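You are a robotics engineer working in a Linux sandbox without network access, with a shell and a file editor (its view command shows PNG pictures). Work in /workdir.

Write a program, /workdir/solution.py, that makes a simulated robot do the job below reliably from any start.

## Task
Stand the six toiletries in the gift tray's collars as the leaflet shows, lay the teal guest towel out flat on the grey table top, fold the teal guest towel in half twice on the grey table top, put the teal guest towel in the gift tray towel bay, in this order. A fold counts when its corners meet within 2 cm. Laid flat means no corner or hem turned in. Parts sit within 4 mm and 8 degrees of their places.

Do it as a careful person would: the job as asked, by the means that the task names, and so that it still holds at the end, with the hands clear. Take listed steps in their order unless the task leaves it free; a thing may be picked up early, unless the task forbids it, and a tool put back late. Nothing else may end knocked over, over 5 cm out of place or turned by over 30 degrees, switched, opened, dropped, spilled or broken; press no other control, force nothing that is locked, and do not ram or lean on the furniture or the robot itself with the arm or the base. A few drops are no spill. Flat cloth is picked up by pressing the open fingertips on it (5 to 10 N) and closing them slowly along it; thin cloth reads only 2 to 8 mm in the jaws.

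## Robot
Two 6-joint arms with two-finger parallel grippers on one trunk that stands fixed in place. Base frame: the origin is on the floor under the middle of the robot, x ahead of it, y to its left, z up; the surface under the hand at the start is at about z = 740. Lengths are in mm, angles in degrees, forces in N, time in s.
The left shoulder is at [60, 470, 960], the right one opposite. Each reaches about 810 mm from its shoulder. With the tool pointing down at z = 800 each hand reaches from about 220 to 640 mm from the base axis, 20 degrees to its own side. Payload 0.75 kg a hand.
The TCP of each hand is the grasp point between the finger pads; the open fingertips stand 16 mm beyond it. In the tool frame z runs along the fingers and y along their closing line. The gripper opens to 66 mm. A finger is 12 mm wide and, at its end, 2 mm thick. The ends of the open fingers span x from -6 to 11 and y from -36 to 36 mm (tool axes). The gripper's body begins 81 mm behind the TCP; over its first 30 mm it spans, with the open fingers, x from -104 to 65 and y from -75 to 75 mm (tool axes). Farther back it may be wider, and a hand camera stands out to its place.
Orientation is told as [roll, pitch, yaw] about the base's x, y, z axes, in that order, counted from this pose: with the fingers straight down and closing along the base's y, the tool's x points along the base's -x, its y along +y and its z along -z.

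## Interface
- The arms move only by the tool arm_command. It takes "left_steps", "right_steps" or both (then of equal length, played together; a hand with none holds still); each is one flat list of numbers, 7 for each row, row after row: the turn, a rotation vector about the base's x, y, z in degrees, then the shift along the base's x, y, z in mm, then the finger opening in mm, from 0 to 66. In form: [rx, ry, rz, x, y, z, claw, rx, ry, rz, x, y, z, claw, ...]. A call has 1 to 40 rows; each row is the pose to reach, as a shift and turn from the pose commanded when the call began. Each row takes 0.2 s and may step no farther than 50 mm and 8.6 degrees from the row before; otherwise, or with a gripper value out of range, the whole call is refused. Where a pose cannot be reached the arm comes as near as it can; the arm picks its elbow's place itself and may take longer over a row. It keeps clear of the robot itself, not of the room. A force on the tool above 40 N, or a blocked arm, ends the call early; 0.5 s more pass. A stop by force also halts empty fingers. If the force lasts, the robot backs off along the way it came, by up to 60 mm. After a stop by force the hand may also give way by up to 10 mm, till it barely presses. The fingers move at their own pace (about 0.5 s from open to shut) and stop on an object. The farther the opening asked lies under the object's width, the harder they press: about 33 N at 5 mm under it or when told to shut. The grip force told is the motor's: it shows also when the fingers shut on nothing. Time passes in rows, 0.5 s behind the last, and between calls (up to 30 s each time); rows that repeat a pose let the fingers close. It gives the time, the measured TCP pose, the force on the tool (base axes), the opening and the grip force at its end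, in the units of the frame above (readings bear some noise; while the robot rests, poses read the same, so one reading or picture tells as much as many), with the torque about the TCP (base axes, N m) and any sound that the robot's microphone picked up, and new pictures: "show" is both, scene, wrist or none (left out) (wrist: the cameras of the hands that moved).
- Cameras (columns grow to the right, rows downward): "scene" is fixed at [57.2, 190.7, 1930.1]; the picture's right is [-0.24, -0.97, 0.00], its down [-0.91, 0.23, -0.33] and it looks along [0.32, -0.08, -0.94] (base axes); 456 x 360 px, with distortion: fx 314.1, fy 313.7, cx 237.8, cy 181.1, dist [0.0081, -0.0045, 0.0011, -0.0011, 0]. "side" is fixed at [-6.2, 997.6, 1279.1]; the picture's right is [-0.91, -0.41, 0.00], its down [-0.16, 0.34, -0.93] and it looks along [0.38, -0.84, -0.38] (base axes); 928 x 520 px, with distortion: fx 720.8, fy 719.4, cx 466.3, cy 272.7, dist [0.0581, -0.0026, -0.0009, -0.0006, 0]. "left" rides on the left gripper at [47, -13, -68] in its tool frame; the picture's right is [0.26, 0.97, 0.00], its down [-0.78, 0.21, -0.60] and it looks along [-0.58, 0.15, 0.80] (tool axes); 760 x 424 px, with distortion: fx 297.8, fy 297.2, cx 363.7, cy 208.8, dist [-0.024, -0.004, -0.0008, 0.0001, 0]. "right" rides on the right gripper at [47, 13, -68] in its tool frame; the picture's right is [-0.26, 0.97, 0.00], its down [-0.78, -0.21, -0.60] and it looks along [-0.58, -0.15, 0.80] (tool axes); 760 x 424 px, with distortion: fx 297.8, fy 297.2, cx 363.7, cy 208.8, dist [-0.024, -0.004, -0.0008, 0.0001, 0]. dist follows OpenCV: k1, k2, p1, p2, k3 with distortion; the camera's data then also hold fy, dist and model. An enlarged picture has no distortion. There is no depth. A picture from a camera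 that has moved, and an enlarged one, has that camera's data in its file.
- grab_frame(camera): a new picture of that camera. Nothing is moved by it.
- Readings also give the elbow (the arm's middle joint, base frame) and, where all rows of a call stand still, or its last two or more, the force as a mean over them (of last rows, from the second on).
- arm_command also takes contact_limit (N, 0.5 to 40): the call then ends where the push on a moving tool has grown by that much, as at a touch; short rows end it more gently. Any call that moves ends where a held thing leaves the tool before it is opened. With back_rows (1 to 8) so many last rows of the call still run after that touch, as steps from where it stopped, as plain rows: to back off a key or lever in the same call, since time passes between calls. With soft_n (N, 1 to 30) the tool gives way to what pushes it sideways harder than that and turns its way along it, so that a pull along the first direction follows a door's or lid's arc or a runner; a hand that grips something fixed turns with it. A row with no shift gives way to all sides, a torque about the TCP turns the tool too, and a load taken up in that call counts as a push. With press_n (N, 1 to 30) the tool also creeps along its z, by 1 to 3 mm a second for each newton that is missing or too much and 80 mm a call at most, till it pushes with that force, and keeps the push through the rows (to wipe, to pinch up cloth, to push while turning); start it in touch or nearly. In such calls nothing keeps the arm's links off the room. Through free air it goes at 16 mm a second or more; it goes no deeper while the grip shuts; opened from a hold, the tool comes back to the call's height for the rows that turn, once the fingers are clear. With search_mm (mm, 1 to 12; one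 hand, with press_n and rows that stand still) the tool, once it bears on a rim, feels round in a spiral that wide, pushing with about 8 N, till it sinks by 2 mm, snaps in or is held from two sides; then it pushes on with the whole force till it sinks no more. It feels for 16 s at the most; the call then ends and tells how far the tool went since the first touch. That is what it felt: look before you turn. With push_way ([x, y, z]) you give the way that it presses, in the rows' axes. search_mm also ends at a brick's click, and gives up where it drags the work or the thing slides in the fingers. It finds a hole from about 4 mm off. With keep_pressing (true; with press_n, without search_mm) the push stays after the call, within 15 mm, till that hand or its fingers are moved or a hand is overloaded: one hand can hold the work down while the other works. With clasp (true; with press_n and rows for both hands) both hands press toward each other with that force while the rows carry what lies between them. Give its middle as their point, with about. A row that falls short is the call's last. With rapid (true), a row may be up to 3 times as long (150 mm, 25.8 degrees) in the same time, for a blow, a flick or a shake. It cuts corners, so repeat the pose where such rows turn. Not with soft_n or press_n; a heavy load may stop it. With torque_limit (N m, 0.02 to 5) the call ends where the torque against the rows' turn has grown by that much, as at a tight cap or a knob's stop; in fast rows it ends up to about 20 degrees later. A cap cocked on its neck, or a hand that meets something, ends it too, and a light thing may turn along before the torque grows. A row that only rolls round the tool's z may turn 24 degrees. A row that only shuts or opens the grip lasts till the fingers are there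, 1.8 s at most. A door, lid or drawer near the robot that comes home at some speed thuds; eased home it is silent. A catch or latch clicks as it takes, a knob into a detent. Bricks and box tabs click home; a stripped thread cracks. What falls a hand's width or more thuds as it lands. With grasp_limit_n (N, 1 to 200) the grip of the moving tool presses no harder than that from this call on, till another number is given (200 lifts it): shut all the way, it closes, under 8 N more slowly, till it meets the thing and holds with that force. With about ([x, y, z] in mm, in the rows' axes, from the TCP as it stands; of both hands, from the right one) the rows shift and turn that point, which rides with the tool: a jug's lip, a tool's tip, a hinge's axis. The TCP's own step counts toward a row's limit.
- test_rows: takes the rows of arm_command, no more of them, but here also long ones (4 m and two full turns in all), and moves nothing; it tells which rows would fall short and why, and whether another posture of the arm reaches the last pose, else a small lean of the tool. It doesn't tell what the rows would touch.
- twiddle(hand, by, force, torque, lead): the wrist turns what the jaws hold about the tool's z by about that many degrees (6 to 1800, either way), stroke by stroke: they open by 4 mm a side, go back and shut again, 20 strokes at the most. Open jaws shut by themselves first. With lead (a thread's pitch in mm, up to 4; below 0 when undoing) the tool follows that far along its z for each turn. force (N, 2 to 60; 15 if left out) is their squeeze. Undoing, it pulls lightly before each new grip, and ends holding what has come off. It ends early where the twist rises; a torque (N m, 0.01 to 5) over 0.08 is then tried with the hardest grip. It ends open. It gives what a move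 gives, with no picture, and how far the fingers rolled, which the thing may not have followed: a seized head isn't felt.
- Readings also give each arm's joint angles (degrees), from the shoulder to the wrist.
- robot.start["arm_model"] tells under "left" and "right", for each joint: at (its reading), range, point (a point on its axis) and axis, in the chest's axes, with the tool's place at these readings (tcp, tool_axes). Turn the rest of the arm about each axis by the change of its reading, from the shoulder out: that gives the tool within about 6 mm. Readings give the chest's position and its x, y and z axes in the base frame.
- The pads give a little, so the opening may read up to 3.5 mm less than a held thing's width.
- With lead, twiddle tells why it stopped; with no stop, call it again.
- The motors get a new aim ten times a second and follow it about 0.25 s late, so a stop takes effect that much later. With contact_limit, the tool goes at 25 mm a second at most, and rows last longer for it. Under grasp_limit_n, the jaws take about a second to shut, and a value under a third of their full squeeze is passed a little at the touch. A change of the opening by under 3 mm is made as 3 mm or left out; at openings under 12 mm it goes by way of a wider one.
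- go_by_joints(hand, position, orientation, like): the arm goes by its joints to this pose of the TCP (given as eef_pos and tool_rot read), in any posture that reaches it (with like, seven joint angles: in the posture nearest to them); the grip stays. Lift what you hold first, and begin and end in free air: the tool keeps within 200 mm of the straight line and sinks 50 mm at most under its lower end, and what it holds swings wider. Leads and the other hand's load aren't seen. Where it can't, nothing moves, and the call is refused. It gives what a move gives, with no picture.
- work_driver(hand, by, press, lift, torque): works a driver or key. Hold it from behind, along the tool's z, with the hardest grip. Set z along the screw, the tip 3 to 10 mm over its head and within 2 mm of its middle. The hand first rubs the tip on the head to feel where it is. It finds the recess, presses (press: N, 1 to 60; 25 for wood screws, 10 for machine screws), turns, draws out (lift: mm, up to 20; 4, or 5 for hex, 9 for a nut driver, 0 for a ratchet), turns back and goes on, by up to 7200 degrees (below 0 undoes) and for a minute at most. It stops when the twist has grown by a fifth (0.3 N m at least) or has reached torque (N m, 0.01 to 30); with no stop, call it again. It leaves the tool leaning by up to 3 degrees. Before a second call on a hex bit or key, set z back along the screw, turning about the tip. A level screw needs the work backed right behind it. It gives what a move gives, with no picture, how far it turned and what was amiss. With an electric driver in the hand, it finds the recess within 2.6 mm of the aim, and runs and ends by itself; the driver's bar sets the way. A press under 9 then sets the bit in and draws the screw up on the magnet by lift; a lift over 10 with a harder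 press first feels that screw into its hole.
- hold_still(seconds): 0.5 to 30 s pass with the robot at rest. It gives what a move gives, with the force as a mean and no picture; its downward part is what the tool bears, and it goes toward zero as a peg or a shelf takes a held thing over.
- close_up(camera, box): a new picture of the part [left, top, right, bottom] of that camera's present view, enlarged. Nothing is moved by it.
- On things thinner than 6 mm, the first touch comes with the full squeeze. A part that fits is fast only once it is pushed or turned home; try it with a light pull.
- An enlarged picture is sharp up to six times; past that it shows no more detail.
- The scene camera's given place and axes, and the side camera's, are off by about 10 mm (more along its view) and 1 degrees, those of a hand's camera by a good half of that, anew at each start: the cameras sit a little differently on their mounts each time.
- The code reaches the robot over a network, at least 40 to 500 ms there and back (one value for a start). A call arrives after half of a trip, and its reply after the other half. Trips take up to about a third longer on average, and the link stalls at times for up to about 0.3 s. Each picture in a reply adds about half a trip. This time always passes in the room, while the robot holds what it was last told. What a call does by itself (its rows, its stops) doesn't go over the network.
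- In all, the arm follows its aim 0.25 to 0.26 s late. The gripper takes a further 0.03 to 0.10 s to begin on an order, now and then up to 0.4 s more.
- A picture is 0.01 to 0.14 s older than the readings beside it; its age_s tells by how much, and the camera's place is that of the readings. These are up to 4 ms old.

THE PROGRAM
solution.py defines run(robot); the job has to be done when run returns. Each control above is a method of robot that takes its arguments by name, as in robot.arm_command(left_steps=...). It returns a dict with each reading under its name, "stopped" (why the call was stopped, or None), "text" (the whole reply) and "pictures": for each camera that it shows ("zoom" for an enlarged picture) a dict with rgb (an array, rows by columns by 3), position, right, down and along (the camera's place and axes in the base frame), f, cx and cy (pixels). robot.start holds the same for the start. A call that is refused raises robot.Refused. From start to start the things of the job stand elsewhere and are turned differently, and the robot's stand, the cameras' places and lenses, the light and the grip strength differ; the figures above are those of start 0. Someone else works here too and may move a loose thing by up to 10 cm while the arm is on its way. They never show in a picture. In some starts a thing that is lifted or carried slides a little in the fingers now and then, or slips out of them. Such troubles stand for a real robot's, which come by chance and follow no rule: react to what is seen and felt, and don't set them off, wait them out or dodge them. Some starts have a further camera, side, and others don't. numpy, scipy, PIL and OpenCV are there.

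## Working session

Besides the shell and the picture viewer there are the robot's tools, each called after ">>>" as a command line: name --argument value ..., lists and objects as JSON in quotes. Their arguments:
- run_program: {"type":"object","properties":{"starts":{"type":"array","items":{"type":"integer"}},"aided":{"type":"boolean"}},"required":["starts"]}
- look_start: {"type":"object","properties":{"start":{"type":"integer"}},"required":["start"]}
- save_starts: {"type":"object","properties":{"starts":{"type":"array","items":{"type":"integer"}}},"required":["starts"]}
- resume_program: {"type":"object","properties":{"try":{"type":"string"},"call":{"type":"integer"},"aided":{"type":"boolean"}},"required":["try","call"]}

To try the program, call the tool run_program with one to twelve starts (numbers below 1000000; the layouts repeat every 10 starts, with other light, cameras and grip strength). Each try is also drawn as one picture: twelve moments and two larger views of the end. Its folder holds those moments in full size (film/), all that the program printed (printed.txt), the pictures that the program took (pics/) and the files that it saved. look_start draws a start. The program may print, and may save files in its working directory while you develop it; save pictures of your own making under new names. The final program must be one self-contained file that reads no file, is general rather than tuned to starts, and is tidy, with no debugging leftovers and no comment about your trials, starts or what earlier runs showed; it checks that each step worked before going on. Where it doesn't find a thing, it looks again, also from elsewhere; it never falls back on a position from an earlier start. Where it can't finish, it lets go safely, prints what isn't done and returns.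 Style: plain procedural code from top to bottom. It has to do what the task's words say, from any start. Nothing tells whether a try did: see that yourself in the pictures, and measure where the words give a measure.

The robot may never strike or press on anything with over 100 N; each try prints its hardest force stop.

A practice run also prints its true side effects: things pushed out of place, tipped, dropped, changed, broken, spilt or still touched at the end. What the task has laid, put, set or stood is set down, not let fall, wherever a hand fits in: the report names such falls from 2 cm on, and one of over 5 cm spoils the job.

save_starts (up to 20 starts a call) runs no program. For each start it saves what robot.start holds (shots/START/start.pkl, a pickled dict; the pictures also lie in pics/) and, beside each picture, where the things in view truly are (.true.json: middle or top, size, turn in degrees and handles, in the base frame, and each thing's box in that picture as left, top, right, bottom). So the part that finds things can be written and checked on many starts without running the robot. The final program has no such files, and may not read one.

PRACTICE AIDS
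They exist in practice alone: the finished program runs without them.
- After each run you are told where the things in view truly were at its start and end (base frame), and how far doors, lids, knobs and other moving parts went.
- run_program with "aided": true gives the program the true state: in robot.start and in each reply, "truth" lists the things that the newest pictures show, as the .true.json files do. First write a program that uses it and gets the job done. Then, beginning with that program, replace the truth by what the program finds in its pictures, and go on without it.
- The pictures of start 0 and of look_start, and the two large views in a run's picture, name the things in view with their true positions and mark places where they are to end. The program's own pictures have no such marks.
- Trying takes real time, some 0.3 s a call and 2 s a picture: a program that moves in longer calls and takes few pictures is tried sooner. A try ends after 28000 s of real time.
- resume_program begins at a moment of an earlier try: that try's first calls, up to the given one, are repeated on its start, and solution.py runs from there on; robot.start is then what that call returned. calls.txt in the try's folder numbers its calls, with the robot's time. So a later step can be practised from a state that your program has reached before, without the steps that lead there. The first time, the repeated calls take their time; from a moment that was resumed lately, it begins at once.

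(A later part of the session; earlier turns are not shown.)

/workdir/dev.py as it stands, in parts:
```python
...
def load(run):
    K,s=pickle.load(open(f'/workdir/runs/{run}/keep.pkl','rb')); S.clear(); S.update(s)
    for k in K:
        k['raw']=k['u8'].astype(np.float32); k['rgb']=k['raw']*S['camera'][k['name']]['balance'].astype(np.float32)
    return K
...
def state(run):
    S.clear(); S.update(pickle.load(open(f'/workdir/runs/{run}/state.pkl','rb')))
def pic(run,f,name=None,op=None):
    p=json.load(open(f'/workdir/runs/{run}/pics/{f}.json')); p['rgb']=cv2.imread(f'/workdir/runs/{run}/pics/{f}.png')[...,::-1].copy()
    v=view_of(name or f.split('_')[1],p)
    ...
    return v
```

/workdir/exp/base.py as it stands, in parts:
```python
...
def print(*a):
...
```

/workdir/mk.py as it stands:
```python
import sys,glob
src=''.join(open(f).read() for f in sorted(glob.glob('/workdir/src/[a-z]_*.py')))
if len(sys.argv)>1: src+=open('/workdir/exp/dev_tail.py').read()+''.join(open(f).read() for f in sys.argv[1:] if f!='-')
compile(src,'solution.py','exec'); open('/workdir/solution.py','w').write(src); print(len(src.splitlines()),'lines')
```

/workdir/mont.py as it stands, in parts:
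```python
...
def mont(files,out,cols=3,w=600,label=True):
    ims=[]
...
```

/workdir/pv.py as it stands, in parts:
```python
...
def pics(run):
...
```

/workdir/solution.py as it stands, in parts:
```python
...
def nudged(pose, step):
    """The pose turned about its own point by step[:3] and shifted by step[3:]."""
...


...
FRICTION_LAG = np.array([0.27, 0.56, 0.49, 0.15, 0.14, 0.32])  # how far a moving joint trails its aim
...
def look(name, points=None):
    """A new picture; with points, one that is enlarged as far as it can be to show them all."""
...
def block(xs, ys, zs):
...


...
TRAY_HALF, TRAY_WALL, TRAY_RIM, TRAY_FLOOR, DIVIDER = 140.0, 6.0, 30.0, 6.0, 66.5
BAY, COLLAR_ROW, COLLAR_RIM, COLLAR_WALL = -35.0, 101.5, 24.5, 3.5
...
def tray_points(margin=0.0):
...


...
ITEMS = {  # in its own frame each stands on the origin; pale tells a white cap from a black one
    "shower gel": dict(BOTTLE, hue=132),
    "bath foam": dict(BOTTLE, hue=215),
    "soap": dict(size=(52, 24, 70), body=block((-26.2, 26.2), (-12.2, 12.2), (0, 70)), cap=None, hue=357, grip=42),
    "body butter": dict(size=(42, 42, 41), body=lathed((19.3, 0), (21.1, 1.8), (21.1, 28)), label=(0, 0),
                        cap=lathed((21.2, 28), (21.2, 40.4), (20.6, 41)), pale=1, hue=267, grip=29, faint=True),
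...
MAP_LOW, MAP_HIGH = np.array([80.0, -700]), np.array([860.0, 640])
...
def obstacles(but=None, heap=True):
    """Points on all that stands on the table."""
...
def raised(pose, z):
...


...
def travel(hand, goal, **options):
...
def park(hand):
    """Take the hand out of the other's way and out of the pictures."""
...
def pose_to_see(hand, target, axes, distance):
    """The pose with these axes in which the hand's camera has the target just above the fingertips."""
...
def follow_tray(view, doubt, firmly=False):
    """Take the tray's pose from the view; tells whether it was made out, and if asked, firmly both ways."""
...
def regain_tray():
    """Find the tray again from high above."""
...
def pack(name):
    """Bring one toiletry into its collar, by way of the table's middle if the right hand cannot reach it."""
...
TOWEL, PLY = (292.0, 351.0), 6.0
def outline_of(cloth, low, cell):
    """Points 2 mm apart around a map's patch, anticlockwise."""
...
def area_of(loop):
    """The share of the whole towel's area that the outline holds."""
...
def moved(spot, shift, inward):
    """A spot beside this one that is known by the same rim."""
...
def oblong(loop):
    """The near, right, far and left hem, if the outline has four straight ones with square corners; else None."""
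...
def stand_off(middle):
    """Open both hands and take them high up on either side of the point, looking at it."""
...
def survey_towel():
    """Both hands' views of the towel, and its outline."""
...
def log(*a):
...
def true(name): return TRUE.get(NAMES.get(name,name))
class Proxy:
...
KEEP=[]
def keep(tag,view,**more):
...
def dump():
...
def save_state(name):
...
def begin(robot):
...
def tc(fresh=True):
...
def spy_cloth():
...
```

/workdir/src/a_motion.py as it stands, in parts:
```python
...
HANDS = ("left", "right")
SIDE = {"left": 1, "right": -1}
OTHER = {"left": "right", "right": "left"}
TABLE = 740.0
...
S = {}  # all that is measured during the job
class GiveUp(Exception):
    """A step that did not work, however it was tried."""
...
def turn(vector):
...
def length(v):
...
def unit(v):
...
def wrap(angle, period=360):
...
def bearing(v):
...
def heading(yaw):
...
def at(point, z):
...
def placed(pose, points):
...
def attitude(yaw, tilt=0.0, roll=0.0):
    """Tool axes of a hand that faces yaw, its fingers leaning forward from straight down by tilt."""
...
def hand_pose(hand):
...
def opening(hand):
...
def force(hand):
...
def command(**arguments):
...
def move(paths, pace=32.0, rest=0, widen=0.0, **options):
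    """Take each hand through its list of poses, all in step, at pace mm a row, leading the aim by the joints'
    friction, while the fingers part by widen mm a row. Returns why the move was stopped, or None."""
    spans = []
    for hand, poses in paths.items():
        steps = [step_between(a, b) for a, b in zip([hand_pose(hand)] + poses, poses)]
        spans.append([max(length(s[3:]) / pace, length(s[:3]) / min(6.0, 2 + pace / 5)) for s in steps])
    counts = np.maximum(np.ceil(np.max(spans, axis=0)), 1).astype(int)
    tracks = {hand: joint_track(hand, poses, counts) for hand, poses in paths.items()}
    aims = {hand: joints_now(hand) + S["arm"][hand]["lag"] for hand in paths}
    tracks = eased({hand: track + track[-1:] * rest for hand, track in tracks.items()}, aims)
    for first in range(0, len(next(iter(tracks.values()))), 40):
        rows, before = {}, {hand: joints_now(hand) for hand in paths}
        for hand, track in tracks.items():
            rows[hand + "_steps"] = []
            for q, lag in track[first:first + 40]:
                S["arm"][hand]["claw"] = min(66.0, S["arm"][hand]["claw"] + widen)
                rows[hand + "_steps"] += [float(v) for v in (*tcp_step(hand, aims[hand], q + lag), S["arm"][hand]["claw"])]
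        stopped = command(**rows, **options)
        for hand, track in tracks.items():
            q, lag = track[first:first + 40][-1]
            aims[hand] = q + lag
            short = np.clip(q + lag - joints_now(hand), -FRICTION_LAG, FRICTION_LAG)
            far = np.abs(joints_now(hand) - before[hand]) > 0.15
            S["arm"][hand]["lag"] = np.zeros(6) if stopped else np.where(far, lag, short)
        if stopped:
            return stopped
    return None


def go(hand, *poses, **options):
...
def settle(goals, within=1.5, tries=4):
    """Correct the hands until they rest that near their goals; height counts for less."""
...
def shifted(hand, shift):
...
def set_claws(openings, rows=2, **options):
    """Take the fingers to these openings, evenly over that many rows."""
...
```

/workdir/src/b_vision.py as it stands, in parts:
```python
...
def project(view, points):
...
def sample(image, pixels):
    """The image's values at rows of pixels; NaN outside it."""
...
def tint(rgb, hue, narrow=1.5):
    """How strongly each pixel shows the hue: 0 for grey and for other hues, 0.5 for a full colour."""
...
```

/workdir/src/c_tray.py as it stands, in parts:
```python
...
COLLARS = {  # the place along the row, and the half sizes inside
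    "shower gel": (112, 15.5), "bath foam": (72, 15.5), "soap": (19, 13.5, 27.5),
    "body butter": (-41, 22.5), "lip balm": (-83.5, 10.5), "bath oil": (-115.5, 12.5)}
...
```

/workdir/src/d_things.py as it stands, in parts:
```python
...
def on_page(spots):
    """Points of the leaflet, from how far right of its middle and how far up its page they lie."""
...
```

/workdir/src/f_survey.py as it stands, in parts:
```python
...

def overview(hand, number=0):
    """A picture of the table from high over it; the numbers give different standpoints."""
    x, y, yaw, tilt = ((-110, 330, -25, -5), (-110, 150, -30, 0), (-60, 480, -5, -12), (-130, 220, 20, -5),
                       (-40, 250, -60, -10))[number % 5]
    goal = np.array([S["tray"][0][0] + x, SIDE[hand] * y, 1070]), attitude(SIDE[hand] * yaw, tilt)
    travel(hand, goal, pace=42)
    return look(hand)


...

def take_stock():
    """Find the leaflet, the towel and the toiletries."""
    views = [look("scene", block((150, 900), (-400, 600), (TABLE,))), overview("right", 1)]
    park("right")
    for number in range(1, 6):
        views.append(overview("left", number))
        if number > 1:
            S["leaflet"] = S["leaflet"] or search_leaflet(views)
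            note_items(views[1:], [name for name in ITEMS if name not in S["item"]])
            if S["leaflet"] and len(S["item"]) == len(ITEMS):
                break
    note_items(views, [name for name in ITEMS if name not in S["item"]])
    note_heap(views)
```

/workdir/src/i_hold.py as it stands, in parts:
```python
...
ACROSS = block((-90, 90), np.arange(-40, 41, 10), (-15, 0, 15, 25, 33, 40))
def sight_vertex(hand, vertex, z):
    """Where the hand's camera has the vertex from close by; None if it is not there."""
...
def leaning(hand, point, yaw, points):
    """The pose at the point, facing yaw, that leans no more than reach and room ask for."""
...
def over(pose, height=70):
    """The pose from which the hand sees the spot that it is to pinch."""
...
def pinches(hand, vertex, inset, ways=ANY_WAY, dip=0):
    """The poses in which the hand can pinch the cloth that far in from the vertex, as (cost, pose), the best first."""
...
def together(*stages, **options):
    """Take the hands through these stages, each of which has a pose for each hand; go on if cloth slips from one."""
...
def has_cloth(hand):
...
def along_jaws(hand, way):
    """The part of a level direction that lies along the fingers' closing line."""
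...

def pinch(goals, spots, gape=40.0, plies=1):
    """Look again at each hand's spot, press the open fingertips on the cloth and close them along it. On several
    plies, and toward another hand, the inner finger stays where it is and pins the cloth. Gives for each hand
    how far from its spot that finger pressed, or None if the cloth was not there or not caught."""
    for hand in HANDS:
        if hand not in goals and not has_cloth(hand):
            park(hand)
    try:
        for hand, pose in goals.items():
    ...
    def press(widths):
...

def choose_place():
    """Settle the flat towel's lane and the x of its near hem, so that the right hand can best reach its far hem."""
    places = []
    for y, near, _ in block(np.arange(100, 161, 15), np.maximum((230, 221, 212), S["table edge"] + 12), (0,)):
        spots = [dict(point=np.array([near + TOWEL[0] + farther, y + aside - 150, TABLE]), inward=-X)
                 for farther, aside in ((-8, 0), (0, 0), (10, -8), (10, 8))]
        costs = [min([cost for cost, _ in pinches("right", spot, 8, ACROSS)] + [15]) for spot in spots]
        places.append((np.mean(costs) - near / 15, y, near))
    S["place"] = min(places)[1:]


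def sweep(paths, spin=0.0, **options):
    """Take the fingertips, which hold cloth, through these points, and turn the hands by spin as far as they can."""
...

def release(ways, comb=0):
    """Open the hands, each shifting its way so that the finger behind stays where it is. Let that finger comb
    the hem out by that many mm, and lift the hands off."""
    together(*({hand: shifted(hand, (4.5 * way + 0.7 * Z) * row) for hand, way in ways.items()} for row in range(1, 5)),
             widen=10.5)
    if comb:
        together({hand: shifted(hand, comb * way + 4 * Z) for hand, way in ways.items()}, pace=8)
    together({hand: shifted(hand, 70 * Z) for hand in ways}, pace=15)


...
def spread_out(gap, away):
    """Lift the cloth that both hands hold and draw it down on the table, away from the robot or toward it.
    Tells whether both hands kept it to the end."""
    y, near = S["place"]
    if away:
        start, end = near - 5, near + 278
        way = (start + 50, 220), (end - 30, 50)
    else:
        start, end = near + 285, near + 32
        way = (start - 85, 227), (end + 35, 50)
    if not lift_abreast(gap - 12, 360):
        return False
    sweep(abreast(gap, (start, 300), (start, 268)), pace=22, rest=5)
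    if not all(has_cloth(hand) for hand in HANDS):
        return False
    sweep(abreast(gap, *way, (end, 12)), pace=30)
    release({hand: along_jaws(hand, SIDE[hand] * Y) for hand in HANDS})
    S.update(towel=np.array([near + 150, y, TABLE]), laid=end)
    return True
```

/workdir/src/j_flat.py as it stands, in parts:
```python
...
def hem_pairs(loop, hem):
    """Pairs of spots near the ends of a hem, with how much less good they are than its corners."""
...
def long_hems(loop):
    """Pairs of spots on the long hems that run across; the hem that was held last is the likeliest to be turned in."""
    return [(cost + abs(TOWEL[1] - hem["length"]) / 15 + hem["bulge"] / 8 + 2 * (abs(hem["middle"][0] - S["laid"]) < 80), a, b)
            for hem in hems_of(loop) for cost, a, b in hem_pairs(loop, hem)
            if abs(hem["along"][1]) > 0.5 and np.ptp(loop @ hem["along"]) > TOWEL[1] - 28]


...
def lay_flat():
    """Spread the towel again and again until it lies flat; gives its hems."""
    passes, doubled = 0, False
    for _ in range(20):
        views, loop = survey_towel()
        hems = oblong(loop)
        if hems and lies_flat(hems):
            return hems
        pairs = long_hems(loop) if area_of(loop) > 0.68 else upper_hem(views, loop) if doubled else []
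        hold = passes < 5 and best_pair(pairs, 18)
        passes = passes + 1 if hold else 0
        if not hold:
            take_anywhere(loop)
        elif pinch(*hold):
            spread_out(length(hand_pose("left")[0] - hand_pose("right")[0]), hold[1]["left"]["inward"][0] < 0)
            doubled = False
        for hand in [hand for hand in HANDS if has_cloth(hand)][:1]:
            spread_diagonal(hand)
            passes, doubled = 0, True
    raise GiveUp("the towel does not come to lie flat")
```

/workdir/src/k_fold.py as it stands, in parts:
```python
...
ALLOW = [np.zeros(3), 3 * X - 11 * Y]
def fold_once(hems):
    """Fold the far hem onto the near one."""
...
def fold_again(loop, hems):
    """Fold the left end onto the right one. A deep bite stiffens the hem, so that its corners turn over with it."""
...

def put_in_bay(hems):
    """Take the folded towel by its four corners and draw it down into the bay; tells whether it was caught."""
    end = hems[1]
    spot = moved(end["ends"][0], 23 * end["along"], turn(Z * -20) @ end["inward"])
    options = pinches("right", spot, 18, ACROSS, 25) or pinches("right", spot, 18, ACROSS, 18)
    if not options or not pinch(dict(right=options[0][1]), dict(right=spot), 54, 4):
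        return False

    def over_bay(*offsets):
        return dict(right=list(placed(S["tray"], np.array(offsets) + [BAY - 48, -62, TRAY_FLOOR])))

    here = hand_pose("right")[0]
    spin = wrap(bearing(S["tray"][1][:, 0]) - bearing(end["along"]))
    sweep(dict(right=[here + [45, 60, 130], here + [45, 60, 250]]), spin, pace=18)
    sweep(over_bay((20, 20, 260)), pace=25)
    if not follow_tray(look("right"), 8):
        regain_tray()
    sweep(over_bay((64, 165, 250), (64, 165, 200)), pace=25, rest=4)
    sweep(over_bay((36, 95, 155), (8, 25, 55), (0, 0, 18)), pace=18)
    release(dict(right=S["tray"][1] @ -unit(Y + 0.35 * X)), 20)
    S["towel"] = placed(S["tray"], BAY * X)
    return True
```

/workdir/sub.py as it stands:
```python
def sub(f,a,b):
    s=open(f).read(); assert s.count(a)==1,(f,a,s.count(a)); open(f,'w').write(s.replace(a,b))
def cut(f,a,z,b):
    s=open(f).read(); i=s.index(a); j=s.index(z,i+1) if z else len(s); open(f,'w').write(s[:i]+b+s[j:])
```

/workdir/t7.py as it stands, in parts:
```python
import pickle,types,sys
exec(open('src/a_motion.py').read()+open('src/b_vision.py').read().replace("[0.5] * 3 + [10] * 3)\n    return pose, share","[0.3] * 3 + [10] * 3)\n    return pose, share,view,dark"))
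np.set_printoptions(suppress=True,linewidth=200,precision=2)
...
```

```bash
cd /workdir && cp -r src /tmp/src_ctx9 && cat > /tmp/p2.py <<'EOF'
from sub import *
sub('src/a_motion.py','''S["arm"][hand]["claw"] = min(66.0, S["arm"][hand]["claw"] + widen)''','''S["arm"][hand]["claw"] = np.clip(S["arm"][hand]["claw"] + widen, 0, 66)''')
f='src/i_hold.py'
cut(f,'def pinch(goals','def choose_place','''def press(slides, widths, push):
    """Press the fingertips on the cloth while they go through these openings and each hand follows them along its slide."""
    command(press_n=push, push_way=[0, 0, -1], **{hand + "_steps": [
        float(v) for width in widths for v in (0, 0, 0, *slide * (widths[0] - width) / 2, width)] for hand, slide in slides.items()})


def come_down(goals, gape, plies, push):
    """Set the fingertips, that far apart, on that many plies."""
    for hand in goals:
        S["arm"][hand]["claw"] = gape
    above = {hand: (point + (10 + PLY * plies) * Z, axes) for hand, (point, axes) in goals.items()}
    together(above, pace=16)
    settle(above, within=2.5, tries=2)
    together(goals, pace=6)
    press({hand: 0 * X for hand in goals}, [gape] * 5, push)


def touch_cloth(goals, spots, gape, plies):
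    """Look again at each hand's spot and press the open fingertips on the cloth there. Gives for each hand how far
    from its spot the inner finger is, or None if the cloth is not there."""
    for hand in HANDS:
        if hand not in goals and not has_cloth(hand):
            park(hand)
    try:
        for hand, pose in goals.items():
            travel(hand, over(pose), pace=42)
    except GiveUp:
        return None
    seen = {hand: sight_vertex(hand, spots[hand], TABLE + PLY * (plies - 0.5)) for hand in goals}
    if any(point is None for point in seen.values()):
        return None
    come_down({hand: (point + seen[hand] - spots[hand]["point"] + 3 * (plies - 1) * Z, axes)
               for hand, (point, axes) in goals.items()}, gape, plies, 7 + (plies > 1))
    offsets = {}
    for hand in goals:
        tip = hand_pose(hand)[0]
        close = sight_vertex(hand, dict(spots[hand], point=seen[hand]), tip[2] + PLY * plies / 3)
        offsets[hand] = tip + gape / 2 * unit(along_jaws(hand, spots[hand]["inward"])) - (seen[hand] if close is None else close)
    return offsets


def gather(slides, push):
    """Close the pressed fingertips along the cloth; tells whether all these hands caught it, and if not, lets go."""
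    press(slides, [*np.linspace(S["arm"][next(iter(slides))]["claw"], 0, 9), 0], push)
    set_claws({hand: 0 for hand in slides})
    for hand in slides:
        S["arm"][hand]["lag"] = np.zeros(6)
    if all(has_cloth(hand) for hand in slides):
        return True
    release({hand: -slide for hand, slide in slides.items()})
    return False


def pinch(goals, spots, gape=40.0, plies=1):
    """Pinch the cloth up at each hand's spot. On several plies, and toward another hand, the inner finger stays
    where it is and pins the cloth. Gives how far from its spot that finger pressed, or None if nothing was caught."""
    offsets = touch_cloth(goals, spots, gape, plies)
    middle = np.mean([point for point, _ in goals.values()], axis=0)
    slides = {hand: spots[hand]["inward"] if plies > 1 else along_jaws(hand, middle - goals[hand][0]) for hand in goals}
    return offsets if offsets and gather(slides, 7 + (plies > 1)) else None


''')
sub(f,'start, end = near + 285, near + 32','start, end = near + 302, near + 19')
f='src/j_flat.py'
sub(f,'''    """Pairs of spots on the long hems that run across; the hem that was held last is the likeliest to be turned in."""
    return [(cost + abs(TOWEL[1] - hem["length"]) / 15 + hem["bulge"] / 8 + 2 * (abs(hem["middle"][0] - S["laid"]) < 80), a, b)
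            for hem in hems_of(loop) for cost, a, b in hem_pairs(loop, hem)
            if abs(hem["along"][1]) > 0.5 and np.ptp(loop @ hem["along"]) > TOWEL[1] - 28]
''','''    """Pairs of spots on the long hems; the hem that was held last is the likeliest to be turned in."""
    return [(cost + abs(TOWEL[1] - hem["length"]) / 15 + hem["bulge"] / 8 + 2 * (abs(hem["middle"][0] - S["laid"]) < 80)
             + 3 * abs(hem["along"][0]) + S["dice"].uniform(0, 1.5), a, b)
            for hem in hems_of(loop) for cost, a, b in hem_pairs(loop, hem) if np.ptp(loop @ hem["along"]) > TOWEL[1] - 28]


def spread_hem(poses, spots):
    """Pinch a hem with both hands, anew where one has caught a second ply, and spread the towel by it."""
    if not pinch(poses, spots):
        return False
    for gape, push in RETRIES():
        thick = [hand for hand in HANDS if opening(hand) > 6.2]
        if thick:
            goals = {hand: (at(hand_pose(hand)[0] + 7 * heading(S["dice"].uniform(0, 360)), TABLE + 1.5 * PLY), hand_pose(hand)[1])
                     for hand in thick}
            release({hand: 0 * X for hand in thick}, height=15)
            come_down(goals, gape, 2, push)
            if not gather({hand: 0 * X for hand in thick}, push):
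                return False
    span = hand_pose("left")[0] - hand_pose("right")[0]
    spread_out(length(span), np.cross(span, spots["left"]["inward"])[2] > 0)
    return True


def RETRIES():
    return [(S["dice"].choice([22.0, 30.0]), float(S["dice"].choice([3, 7]))) for _ in range(2)]
''')
sub(f,'''    for _ in range(20):
        views, loop = survey_towel()''','''    for _ in range(40):
        views, loop = survey_towel()''')
sub(f,'''        elif pinch(*hold):
            spread_out(length(hand_pose("left")[0] - hand_pose("right")[0]), hold[1]["left"]["inward"][0] < 0)
            doubled = False''','''        elif spread_hem(*hold):
            doubled = False''')
f='src/i_hold.py'
sub(f,'def release(ways, comb=0):','def release(ways, comb=0, height=70):')
sub(f,'shifted(hand, 70 * Z) for hand in ways}, pace=15)','shifted(hand, height * Z) for hand in ways}, pace=15)')
f='src/k_fold.py'
cut(f,'def put_in_bay',None,'''def beside(hand, corner):
    """The pose from which the hand sees both hems at one of the folded towel's near corners from outside."""
    point = np.array([max(corner[0] - 25, 226), corner[1] + 55 * SIDE[hand], TABLE + 45])
    return leaning(hand, point, 0, obstacles())


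def scoop(end, bite=48, height=18, askew=-20):
    """Take all four plies by their corners. The hand rolls while it closes, so that the outer finger stays on the
    table and gets under them. Tells whether they were caught."""
    spot = moved(end["ends"][0], 23 * end["along"], turn(Z * askew) @ end["inward"])
    options = pinches("right", spot, bite - 12, ACROSS, 35) or pinches("right", spot, bite - 12, ACROSS, 25)
    if not options:
        return False
    axes = options[0][1][1]
    jaws = unit(axes[:, 1] * [1, 1, 0]) * np.sign(axes[:, 1] @ spot["inward"])
    steepest = np.degrees(np.arcsin(abs(axes[2, 1])))

    def rolled(inner, width):
        dip, hinge = min(np.degrees(np.arcsin(height / width)), steepest), np.cross(jaws, Z)
        return inner - turn(hinge * dip) @ jaws * width / 2, turn(hinge * (dip - steepest)) @ axes

    point, start = rolled(spot["point"] + bite * spot["inward"] + height * Z, 62)
    if not touch_cloth(dict(right=(point - 7 * Z, start)), dict(right=spot), 62.0, 4):
        return False
    inner = hand_pose("right")[0] + 31 * start[:, 1] * np.sign(start[:, 1] @ jaws)
    go("right", *(rolled(inner, width) for width in range(58, 29, -4)), widen=-4, press_n=8, push_way=[0, 0, -1])
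    return gather(dict(right=jaws), 8)


def lay_in(frame, spin, check=True):
    def over_bay(*offsets):
        return dict(right=list(placed(frame(), np.array(offsets) + [BAY - 44, -52, TRAY_FLOOR])))

    here = hand_pose("right")[0]
    sweep(dict(right=[here + [45, 60, 130], here + [45, 60, 250]]), spin, pace=18)
    if check:
        sweep(over_bay((20, 20, 260)), pace=25)
        if not follow_tray(look("right"), 8):
            regain_tray()
    sweep(over_bay((64, 165, 250), (64, 165, 200)), pace=25, rest=4)
    sweep(over_bay((36, 95, 155), (8, 25, 55), (0, 0, 18)), pace=18)
    release(dict(right=frame()[1] @ -unit(Y + 0.35 * X)), COMB[0])
    S["towel"] = placed(frame(), BAY * X)


COMB = [20]
''')
EOF
PYTHONPATH=. python3 /tmp/p2.py && cat > exp/e8.py <<'EOF'
def spreads():
    C=tc(False)[:,:2]; d=np.linalg.norm(C[:,None]-C,axis=2); return d
class Late(Exception): pass
def elapsed(): return time.time()-S['robot'].t0
def shot(tag,hand,c,**more):
    keep(tag,look(hand,c+block((-30,65),(-65*SIDE[hand],30*SIDE[hand]),(0,25))),corner=c,shot=True,order=S.get('order'),**more)
def CC(): return tc(False)[S['order']]
def view_corners(tag,corners,high=False):
    for h,c in corners.items():
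        S['arm'][h]['claw']=0.0
        if length(hand_pose(h)[0]-beside(h,c)[0])>130: travel(h,beside(h,c),pace=42)
    far={h:[beside(h,c)] for h,c in corners.items() if length(hand_pose(h)[0]-beside(h,c)[0])>12}
    if far: move({h:[raised(hand_pose(h),TABLE+45)]+p for h,p in far.items()},pace=30)
    for h,c in corners.items(): shot(tag,h,c)
    if high:
        move({h:[shifted(h,np.array([25,-35*SIDE[h],50]))] for h in corners},pace=30)
        for h,c in corners.items(): shot(tag+'hi',h,c)
def nudge(tag,tops,shifts,plies,rng):
    gape=float(rng.choice([0,30])); push=float(rng.choice([1.5,3,6])); inset=float(rng.choice([22,32]))
    pts=obstacles(); C0=CC()
    goals={h:leaning(h,np.array([max(p[0]+inset,228),p[1]-SIDE[h]*(inset+gape/2),TABLE+PLY*plies]),0,pts) for h,p in tops.items()}
    come_down(goals,gape,plies,push)
    a={h:hand_pose(h)[0] for h in tops}
    for h in tops: shot(tag+'p0',h,at(tops[h],TABLE))
    C1=CC()
    move({h:[shifted(h,at(shifts[h],0))] for h in tops},pace=4,rest=1,press_n=push,push_way=[0,0,-1])
    b={h:hand_pose(h)[0] for h in tops}; F={h:force(h) for h in tops}
    tc(); C2=CC()
    together({h:shifted(h,(TABLE+48-hand_pose(h)[0][2])*Z) for h in tops},pace=10)
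    return dict(tag=tag,gape=gape,push=push,inset=inset,shifts=shifts,a=a,b=b,F=F,C0=C0,C1=C1,C2=C2,tops=tops)
def note(N):
    N['C3']=CC(); KEEP.append(dict(tag='nudge',N=N))
    for h in N['a']:
        log('NUDGE',N['tag'],h,N['gape'],N['push'],N['inset'],'want',N['shifts'][h][:2],'hand',(N['b'][h]-N['a'][h])[:2],'z',N['a'][h][2].round(),'moved',(N['C3']-N['C0'])[:,:2].round().astype(int).tolist())
def spy_folds():
    G=globals(); pn,rl,ga,sv=pinch,release,gather,survey_towel
    def pinch_(*a):
        r=pn(*a); log('   bites',r and [b[:2] for b in r.values()],[opening(h) for h in a[0]],'PINCH',len(a[0]),a[2:],bool(r),sys._getframe(1).f_code.co_name); return r
    def gather_(s,p):
        g=S['arm'][next(iter(s))]['claw']; r=ga(s,p); log('   GATHER',sys._getframe(1).f_code.co_name,g,p,r,[(h[0],opening(h)) for h in s]); return r
    def release_(w,*a,**k):
        if sys._getframe(1).f_code.co_name in('fold_over','lay_in'): tc(); log('   landed',[(hand_pose(h)[0].round().tolist(),opening(h)) for h in w],CC().round().astype(int).tolist())
        rl(w,*a,**k)
    def survey_():
        if elapsed()>LIMIT+420: raise Late()
        return sv()
    G['pinch'],G['release'],G['gather'],G['survey_towel']=pinch_,release_,gather_,survey_
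LIMIT=3500
def rel(): C=CC()[:,:2]; return [spreads().max().round(),C[2]-C[1],C[3]-C[1],C[0]-C[1]]
def towel_trial():
    rng=np.random.default_rng(int(S['tray'][0][1]**2*7)%1000); y,near=S['place']
    for cycle in range(12):
        t0=time.time(); n0=S['robot'].n
        log('===== flatten'); hems=lay_flat(); C=tc(False); dump()
        order=S['order']=[np.linalg.norm(C-h['ends'][0]['point'],axis=1).argmin() for h in hems]
        log('RES0',S['robot'].n-n0,round(time.time()-t0),true('towel').get('lies_open'),C[order].round().astype(int).tolist())
        corners=dict(zip(HANDS,[e['point'] for e in hems[0]['ends']]))
        view_corners('f0',corners)
        ALLOW[0]=rng.choice([4,10])*X-4*Y; ALLOW[1]=3*X-19*Y
        log('===== fold 1')
        if not fold_once(hems): continue
        view_corners('f1',corners,True); C=CC()[:,:2]
        log('RES1',ALLOW[0],C[3]-C[0],C[2]-C[1])
        if max(length(C[3]-C[0]),length(C[2]-C[1]))>70: continue
        for rnd in range(4):
            C=CC(); err=dict(left=C[0]-4*Y-C[3],right=C[1]-C[2])
            if rnd==1: err={h:e+np.array([rng.uniform(-12,14),rng.uniform(-10,10),0]) for h,e in err.items()}
            if rnd==3 and max(length(e[:2]) for e in err.values())<5: break
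            N=nudge('n1',dict(left=C[3],right=C[2]),err,2,rng)
            view_corners('f1n',corners); note(N)
        loop=survey_towel()[1]; hems=oblong(loop); C=CC()[:,:2]; KEEP[-1].update(tag='F1',order=order)
        log('RES1N',C[3]-C[0],C[2]-C[1],hems and [round(h['length']) for h in hems])
        if not hems or area_of(loop)>0.6: continue
        log('===== fold 2')
        if not fold_again(loop,hems): continue
        corners=dict(right=hems[0]['ends'][1]['point']); park('left')
        view_corners('f2',corners,True); log('RES2',*rel()); dump()
        if spreads().max()>80: continue
        for rnd in range(3):
            C=CC(); err=dict(right=(C[1]+C[2])/2+3*Y-C[0])
            if rnd==1: err={h:e+np.array([rng.uniform(-12,12),rng.uniform(-10,12),0]) for h,e in err.items()}
            N=nudge('n2',dict(right=C[0]),err,4,rng)
            view_corners('f2n',corners); note(N)
        log('RES2N',*rel())
        for k in range(5):
            loop=survey_towel()[1]; hems=oblong(loop); KEEP[-1].update(tag='F2',order=order)
            if not hems:
                H=[h for h in hems_of(loop) if h['inward'][1]>0.8]
                if not H or area_of(loop)>0.35: break
                hems=[None,H[0]]
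            last=k==4 or elapsed()>LIMIT
            how=dict(bite=rng.choice([42,50]),height=rng.choice([13,18,22]),askew=rng.choice([-20,-35])); COMB[0]=rng.choice([0,20])
            log('===== carry',how,COMB[0]); before=rel()
            if not scoop(hems[1],**how): log('RES3 none'); continue
            tc(); log('   scooped',opening('right'),*rel(),CC()[:,2])
            frame=(lambda: S['tray']) if last else (lambda: (np.array([near+85-BAY,y-80,TABLE-TRAY_FLOOR]),np.eye(3)))
            sw=sweep; first=[1]
            def sweep_(*a,**k):
                sw(*a,**k)
                if first: first.pop(); tc(); log('   hangs',opening('right'),np.linalg.norm(CC()-hand_pose('right')[0],axis=1).round())
            globals()['sweep']=sweep_
            lay_in(frame,wrap(bearing(frame()[1][:,0])-bearing(hems[1]['along'])),last)
            globals()['sweep']=sw
            c=at(placed(frame(),np.array([BAY-73,-88,0])),TABLE)
            if last:
                S['arm']['right']['claw']=0.0; go('right',raised(hand_pose('right'),TABLE+110))
                go('right',(beside('right',c)[0]+55*Z,beside('right',c)[1])); shot('bay','right',c,tray=S['tray'])
            else: view_corners('f3',dict(right=c))
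            log('RES3',how,COMB[0],*before,'->',*rel(),np.array(true('towel')['centre'])-placed(frame(),BAY*X),last)
            if last:
                travel('right',pose_to_see('right',placed(S['tray'],-35*X),attitude(0,-20),330),pace=40); keep('bayall',look('right',tray_points()),tray=S['tray'],order=order); park('right'); return
            if spreads().max()>90: break
        if elapsed()>LIMIT-600: return
def run(robot):
    robot=Proxy(robot)
    try:
        begin(robot); S['towel']=at(S['heap'].mean(0),TABLE); S['dice']=np.random.default_rng(0)
        S['table edge']=S['tray'][0][0]-TRAY_HALF-45
        for n in ITEMS:
            log('=====',n); pack(n)
        S['heap']=np.empty((0,3)); park('left'); choose_place(); log('PLACE',S['place']); spy_cloth(); spy_folds()
        towel_trial()
    except Late: log('LATE')
    except Exception: log(traceback.format_exc()); print('failed')
    log('END',robot.n); dump(); save_state('state.pkl')
EOF
python3 mk.py exp/e8.py && python3 -m py_compile solution.py && cat t44.py | head -40
```

```text
2444 lines
exec(open('dev.py').read())
# offline: feasibility of both folds on an ideal flat towel in every layout
for i in range(10):
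    K,s=pickle.load(open(f'runs/048_start{i}/keep.pkl','rb')); S.update(s); state(f'048_start{i}'); S['heap']=np.empty((0,3))
    other_hand=lambda hand: np.empty((0,3))
    S['table edge']=S['tray'][0][0]-185; t=time.time(); choose_place(); y,near=S['place']; print(round(time.time()-t,1),end=' '); res=[]
    for dx,dy in ((0,0),(8,10),(8,-10),(-15,0),(20,0)):
        def rect(x0,x1,y0,y1):
            m=np.zeros((400,700),bool); m[int((x0-80)/2):int((x1-80)/2),int((y0+700)/2):int((y1+700)/2)]=True; return outline_of(m,MAP_LOW,2.0)
        loop=rect(near+dx,near+dx+292,y+dy-176,y+dy+176); H=oblong(loop); h=far_hold(H)
        loop=rect(near+dx+10,near+dx+160,y+dy-176,y+dy+176); _,right,_,left=oblong(loop)
        spot=spot_on(loop,left['ends'][1]['point']-70*left['along'],left['inward'],50)
        res.append((bool(lies_flat(H)),h and [(round(bearing(-p[1][:,0])),round(np.degrees(np.arccos(-p[1][2,2])))) for p in h[0].values()][1],len(pinches('left',spot,22,ACROSS,12))))
    print(i,round(y),round(near),res)
```

```bash
cd /workdir && cat > /tmp/p3.py <<'EOF'
from sub import *
sub('src/i_hold.py','''        for hand, pose in goals.items():
            travel(hand, over(pose), pace=42)''','''        for hand, pose in goals.items():
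            S["arm"][hand]["claw"] = 66.0
            travel(hand, over(pose), pace=42)''')
EOF
PYTHONPATH=. python3 /tmp/p3.py && python3 mk.py exp/e8.py && cat > mock.py <<'EOF'
"""Kinematic stand-in for the robot: arms follow their rows exactly, the towel is a rectangle."""
import sys,os,pickle,numpy as np
run=sys.argv[1]; os.makedirs('/tmp/mock',exist_ok=True)
exec(open('/workdir/solution.py').read())
run_=sys.argv[1]
S.update(pickle.load(open(f'/workdir/runs/{run_}/state.pkl','rb'))); os.chdir('/tmp/mock'); open('log.txt','w')
S['heap']=np.empty((0,3)); S['held']={}
class Mock:
    Refused=type('Refused',(Exception,),{}); start={}
    def __init__(s):
        s.r=dict(S['reply'],stopped=None,text=''); s.cmd={}
        for h in HANDS:
            roll,pitch,yaw=s.r[h+'_tool_rot']; s.cmd[h]=np.array(s.r[h+'_eef_pos']),attitude(yaw,-pitch,roll); S['arm'][h]['lag']=np.zeros(6)
    def arm_command(s,**a):
        n={len(a[h+'_steps']) for h in HANDS if h+'_steps' in a}; assert len(n)==1 and 7<=min(n)<=280,n
        import json; json.dumps(a)
        for h in HANDS:
            if h+'_steps' in a:
                R=np.array(a[h+'_steps']).reshape(-1,7); D=np.diff(np.r_[np.zeros((1,7)),R],axis=0)
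                assert np.linalg.norm(D[:,3:6],axis=1).max()<50 and np.linalg.norm(D[:,:3],axis=1).max()<9 and R[:,6].min()>=0 and R[:,6].max()<=66,R
                s.cmd[h]=p,ax=nudged(s.cmd[h],R[-1,:6]); M=ax@np.diag([-1.,1,-1])
                s.r[h+'_eef_pos']=p.tolist(); s.r[h+'_tool_rot']=np.degrees([np.arctan2(M[2,1],M[2,2]),-np.arcsin(M[2,0]),np.arctan2(M[1,0],M[0,0])]).tolist()
                if R[-1,6]>0: s.r[h+'_opening']=R[-1,6]
                elif 'press_n' in a and R[0,6]>0: s.r[h+'_opening']=float(np.random.choice([4,7]))
                elif s.r[h+'_opening']>10: s.r[h+'_opening']=0.0
        s.r['time']+=1; return dict(s.r)
    def grab_frame(s,**a): return {}
FRICTION_LAG*=0
robot=S['robot']=Proxy(Mock()); choose_place(); y,near=S['place']; S['dice']=np.random.default_rng(0); S['laid']=0
def rect(x0,x1,y0,y1):
    m=np.zeros((400,700),bool); m[int((x0-80)/2):int((x1-80)/2),int((y0+700)/2):int((y1+700)/2)]=True; return outline_of(m,MAP_LOW,2.0)
STAGE=[0]
def corners_():
    a,b=[near,y+176,743],[near,y-176,743]
    return [[a,b,[near+292,y-176,743],[near+292,y+176,743]],[a,b,np.add(b,5),np.add(a,5)],[np.add(b,9),b,np.add(b,5),np.add(b,-5)]][max(STAGE[0],0)]
true=lambda n: dict(own_corners=corners_(),centre=[0,0,0])
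def survey_towel():
    stand_off(S['towel'])
    if STAGE[0]==0 and np.random.rand()<.5: return [],rect(near+40,near+300,y-176,y+176)
    return [],[rect(near,near+292,y-176,y+176),rect(near,near+150,y-176,y+176),rect(near,near+150,y-176,y)][STAGE[0]]
sight_vertex=lambda h,v,z: v['point']
look=lambda *a: dict(raw=np.zeros((2,2,3)))
follow_tray=lambda *a: True
fo=fold_over
def fold_over(*a):
    r=fo(*a); STAGE[0]+=1; return r
exec(sys.argv[2])
print('calls',robot.n)
EOF
for i in 1 6 8; do timeout 500 python3 mock.py 051_start$i "spy_cloth(); spy_folds(); towel_trial()" 2>&1 | tail -5; done; grep -c . /tmp/mock/log.txt; grep "NUDGE\|RES" /tmp/mock/log.txt | cut -c1-150 | head -30
```

```text
2445 lines
calls 193
calls 256
calls 194
284
RES0 3 1 None [[230, 276, 743], [230, -76, 743], [522, -76, 743], [522, 276, 743]]
RES1 [ 4. -4.  0.] [5. 5.] [5. 5.]
NUDGE n1 left 0.0 6.0 22.0 want [-5. -9.] hand [-5. -9.] z 752.0 moved [[0, 0], [0, 0], [0, 0], [0, 0]]
NUDGE n1 right 0.0 6.0 22.0 want [-5. -5.] hand [-5. -5.] z 752.0 moved [[0, 0], [0, 0], [0, 0], [0, 0]]
NUDGE n1 left 30.0 3.0 32.0 want [-15.3  -3.6] hand [-15.3  -3.6] z 752.0 moved [[0, 0], [0, 0], [0, 0], [0, 0]]
NUDGE n1 right 30.0 3.0 32.0 want [-0.8  3. ] hand [-0.8  3. ] z 752.0 moved [[0, 0], [0, 0], [0, 0], [0, 0]]
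NUDGE n1 left 30.0 3.0 32.0 want [-5. -9.] hand [-5. -9.] z 752.0 moved [[0, 0], [0, 0], [0, 0], [0, 0]]
NUDGE n1 right 30.0 3.0 32.0 want [-5. -5.] hand [-5. -5.] z 752.0 moved [[0, 0], [0, 0], [0, 0], [0, 0]]
NUDGE n1 left 30.0 6.0 32.0 want [-5. -9.] hand [-5. -9.] z 752.0 moved [[0, 0], [0, 0], [0, 0], [0, 0]]
NUDGE n1 right 30.0 6.0 32.0 want [-5. -5.] hand [-5. -5.] z 752.0 moved [[0, 0], [0, 0], [0, 0], [0, 0]]
RES1N [5. 5.] [5. 5.] [350, 148, 350, 148]
RES2 20.0 [5. 5.] [-5. -5.] [9. 9.]
NUDGE n2 right 30.0 6.0 22.0 want [-6.5 -3.5] hand [-6.5 -3.5] z 764.0 moved [[0, 0], [0, 0], [0, 0], [0, 0]]
NUDGE n2 right 0.0 1.5 32.0 want [ -8.7 -13.2] hand [ -8.7 -13.2] z 764.0 moved [[0, 0], [0, 0], [0, 0], [0, 0]]
NUDGE n2 right 0.0 6.0 32.0 want [-6.5 -3.5] hand [-6.5 -3.5] z 764.0 moved [[0, 0], [0, 0], [0, 0], [0, 0]]
RES2N 20.0 [5. 5.] [-5. -5.] [9. 9.]
RES3 {'bite': np.int64(42), 'height': np.int64(13), 'askew': np.int64(-20)} 0 20.0 [5. 5.] [-5. -5.] [9. 9.] -> 20.0 [5. 5.] [-5. -5.] [9. 9.] [-315. 
RES3 {'bite': np.int64(42), 'height': np.int64(18), 'askew': np.int64(-20)} 20 20.0 [5. 5.] [-5. -5.] [9. 9.] -> 20.0 [5. 5.] [-5. -5.] [9. 9.] [-315.
RES3 {'bite': np.int64(50), 'height': np.int64(13), 'askew': np.int64(-20)} 20 20.0 [5. 5.] [-5. -5.] [9. 9.] -> 20.0 [5. 5.] [-5. -5.] [9. 9.] [-315.
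RES3 {'bite': np.int64(50), 'height': np.int64(13), 'askew': np.int64(-20)} 0 20.0 [5. 5.] [-5. -5.] [9. 9.] -> 20.0 [5. 5.] [-5. -5.] [9. 9.] [-315. 
RES3 {'bite': np.int64(42), 'height': np.int64(18), 'askew': np.int64(-35)} 20 20.0 [5. 5.] [-5. -5.] [9. 9.] -> 20.0 [5. 5.] [-5. -5.] [9. 9.] [-332.
```

```bash
cd /workdir && ls v | head -30; grep -l leaflet exp/*.py | head; python3 - <<'EOF'
exec(open('dev.py').read())
from pv import pics
ims=[]
for run,ns in (('051_start2',(43,46,48)),('051_start5',(43,46,48))):
    state(run); P,_,_=pics(run)
    for n in ns:
        v=pic(run,P[n].split('/')[-1][:-4],None,66)
        g=on_page(block(np.arange(-215,216,.7),np.arange(300,-5,-.7),(0,))[:,:2]).reshape(616,-1,3).transpose(1,0,2)
        ims.append(np.nan_to_num(sample(v['rgb'],project(v,placed(S['leaflet'],g)))).clip(0,255).astype(np.uint8)[...,::-1].copy())
mont(ims,'v/a.png',3,616)
EOF
```

```text
a.png
b.png
rows.pkl
scenes0.png
scenes10.png
src_048
exp/dev_tail.py
exp/e4.py
```

View /workdir/v/a.png

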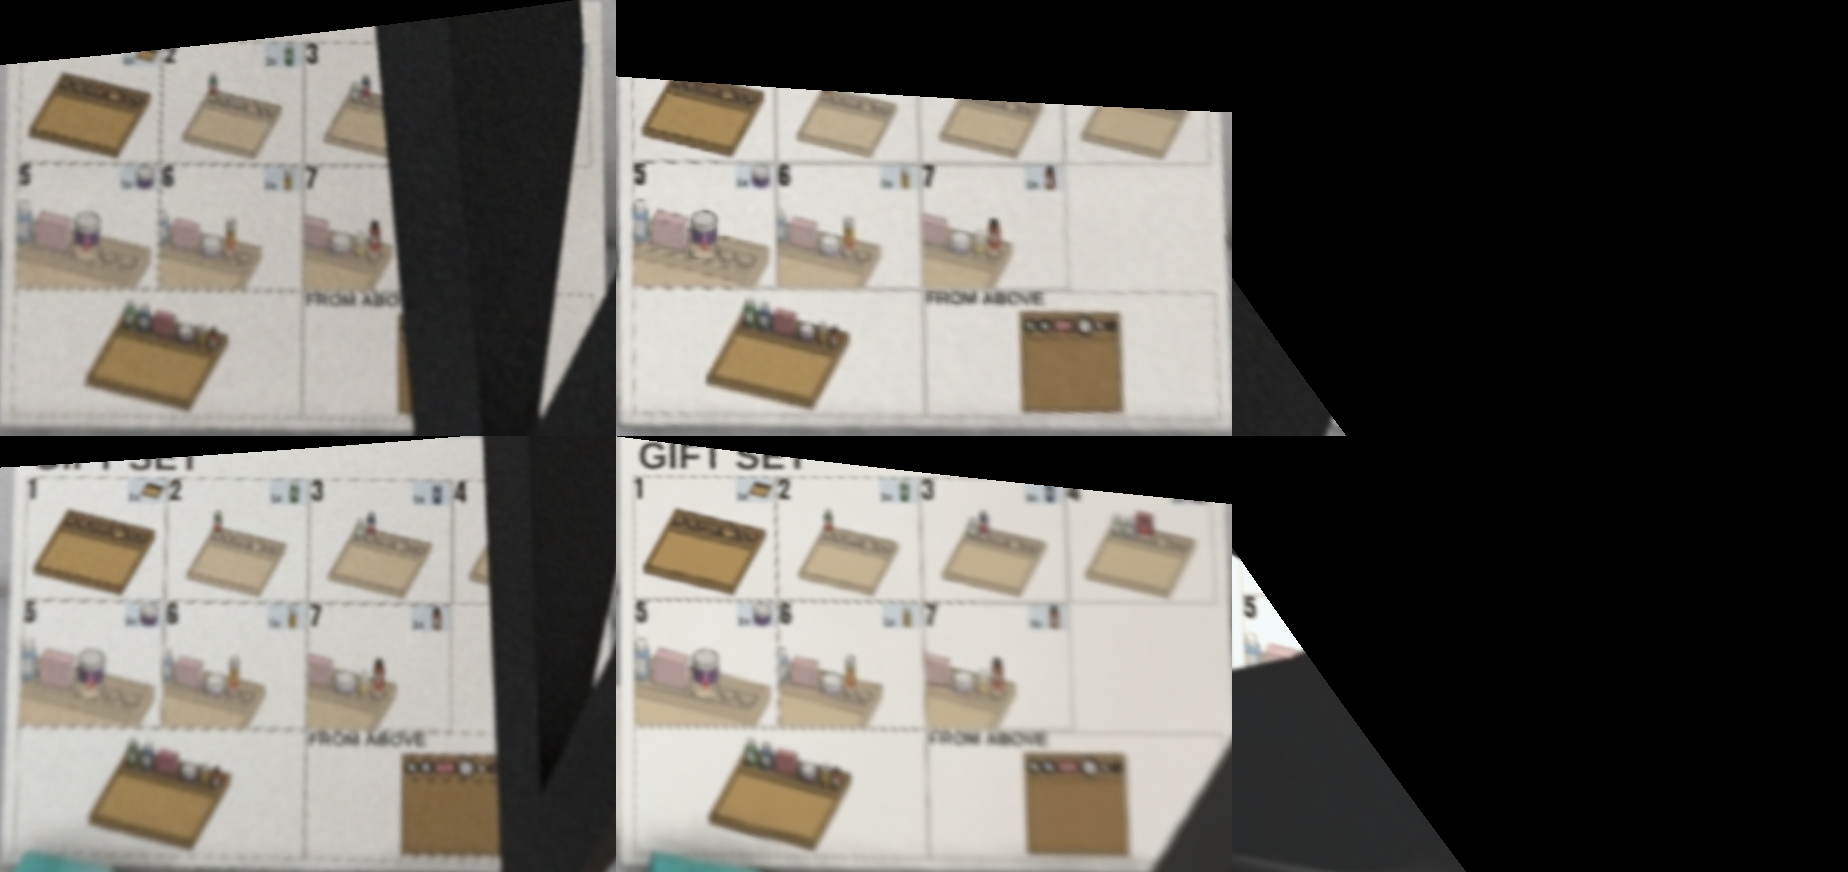

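```bash
cd /workdir && cat > /tmp/p4.py <<'EOF'
from sub import *
f='src/f_survey.py'
sub(f,'''def overview(hand, number=0):''','''def overview(hand, number=0, points=None):''')
sub(f,'''    travel(hand, goal, pace=42)
    return look(hand)
''','''    travel(hand, goal, pace=42)
    return look(hand, points)
''')
open(f,'a').write('''

def read_leaflet():
    """Give each toiletry its collar. Only the two bottles fit each other's; the leaflet's finished tray shows their order."""
    if not S["leaflet"]:
        raise GiveUp("the leaflet is nowhere to be seen")
    spots, bottles = block(np.arange(-150, -79, 0.5), np.arange(52, 101, 0.5), (0,))[:, :2], list(COLLARS)[:2]
    page = placed(S["leaflet"], on_page(spots))
    for hand in HANDS:
        park(OTHER[hand])
        for number in range(1, 6):
            view = overview(hand, number, page)
            inks = [spots[sample(tint(view["rgb"], ITEMS[name]["hue"], 2.0), project(view, page)[None])[0] > 0.04]
                    for name in bottles]
            if all(20 < len(ink) < 600 for ink in inks):
                right, up = np.median(inks[1], axis=0) - np.median(inks[0], axis=0)
                if 5 < abs(right) < 17 and abs(up) < 9:
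                    S["collar"].update(zip(bottles, bottles if right > 0 else bottles[::-1]))
                    return
    raise GiveUp("the leaflet cannot be read")
''')
sub('exp/dev_tail.py','''    take_stock()
''','''    take_stock()
    try: read_leaflet(); log('COLLAR',S['collar'],S['robot'].n)
    except GiveUp: log('COLLAR unread')
''')
EOF
PYTHONPATH=. python3 /tmp/p4.py && python3 mk.py exp/e8.py && python3 - <<'EOF'
exec(open('dev.py').read())
from pv import pics
for i in range(10):
    run=f'051_start{i}'; state(run); P,_,_=pics(run)
    spots=block(np.arange(-150, -79, 0.5), np.arange(52, 101, 0.5), (0,))[:, :2]; page = placed(S["leaflet"], on_page(spots))
    for n in (46,48):
        v=pic(run,P[n].split('/')[-1][:-4],None,66)
        inks=[spots[sample(tint(v["rgb"], ITEMS[name]["hue"], 2.0), project(v, page)[None])[0] > 0.04] for name in list(COLLARS)[:2]]
        print(i,n,[(len(k),len(k) and np.median(k,0).tolist()) for k in inks],end='  ')
    print()
EOF
```

```text
2467 lines
0 46 [(0, 0), (26, [-111.75, 79.0])]  0 48 [(0, 0), (0, 0)]  
1 46 [(0, 0), (0, 0)]  1 48 [(0, 0), (0, 0)]  
2 46 [(0, 0), (3, [-110.5, 81.0])]  2 48 [(0, 0), (0, 0)]  
3 46 [(0, 0), (0, 0)]  3 48 [(0, 0), (0, 0)]  
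4 46 [(0, 0), (2, [-109.75, 73.0])]  4 48 [(0, 0), (0, 0)]  
5 46 [(0, 0), (0, 0)]  5 48 [(0, 0), (0, 0)]  
6 46 [(0, 0), (0, 0)]  6 48 [(0, 0), (0, 0)]  
Traceback (most recent call last):
  File "<stdin>", line 7, in <module>
KeyError: 46
```

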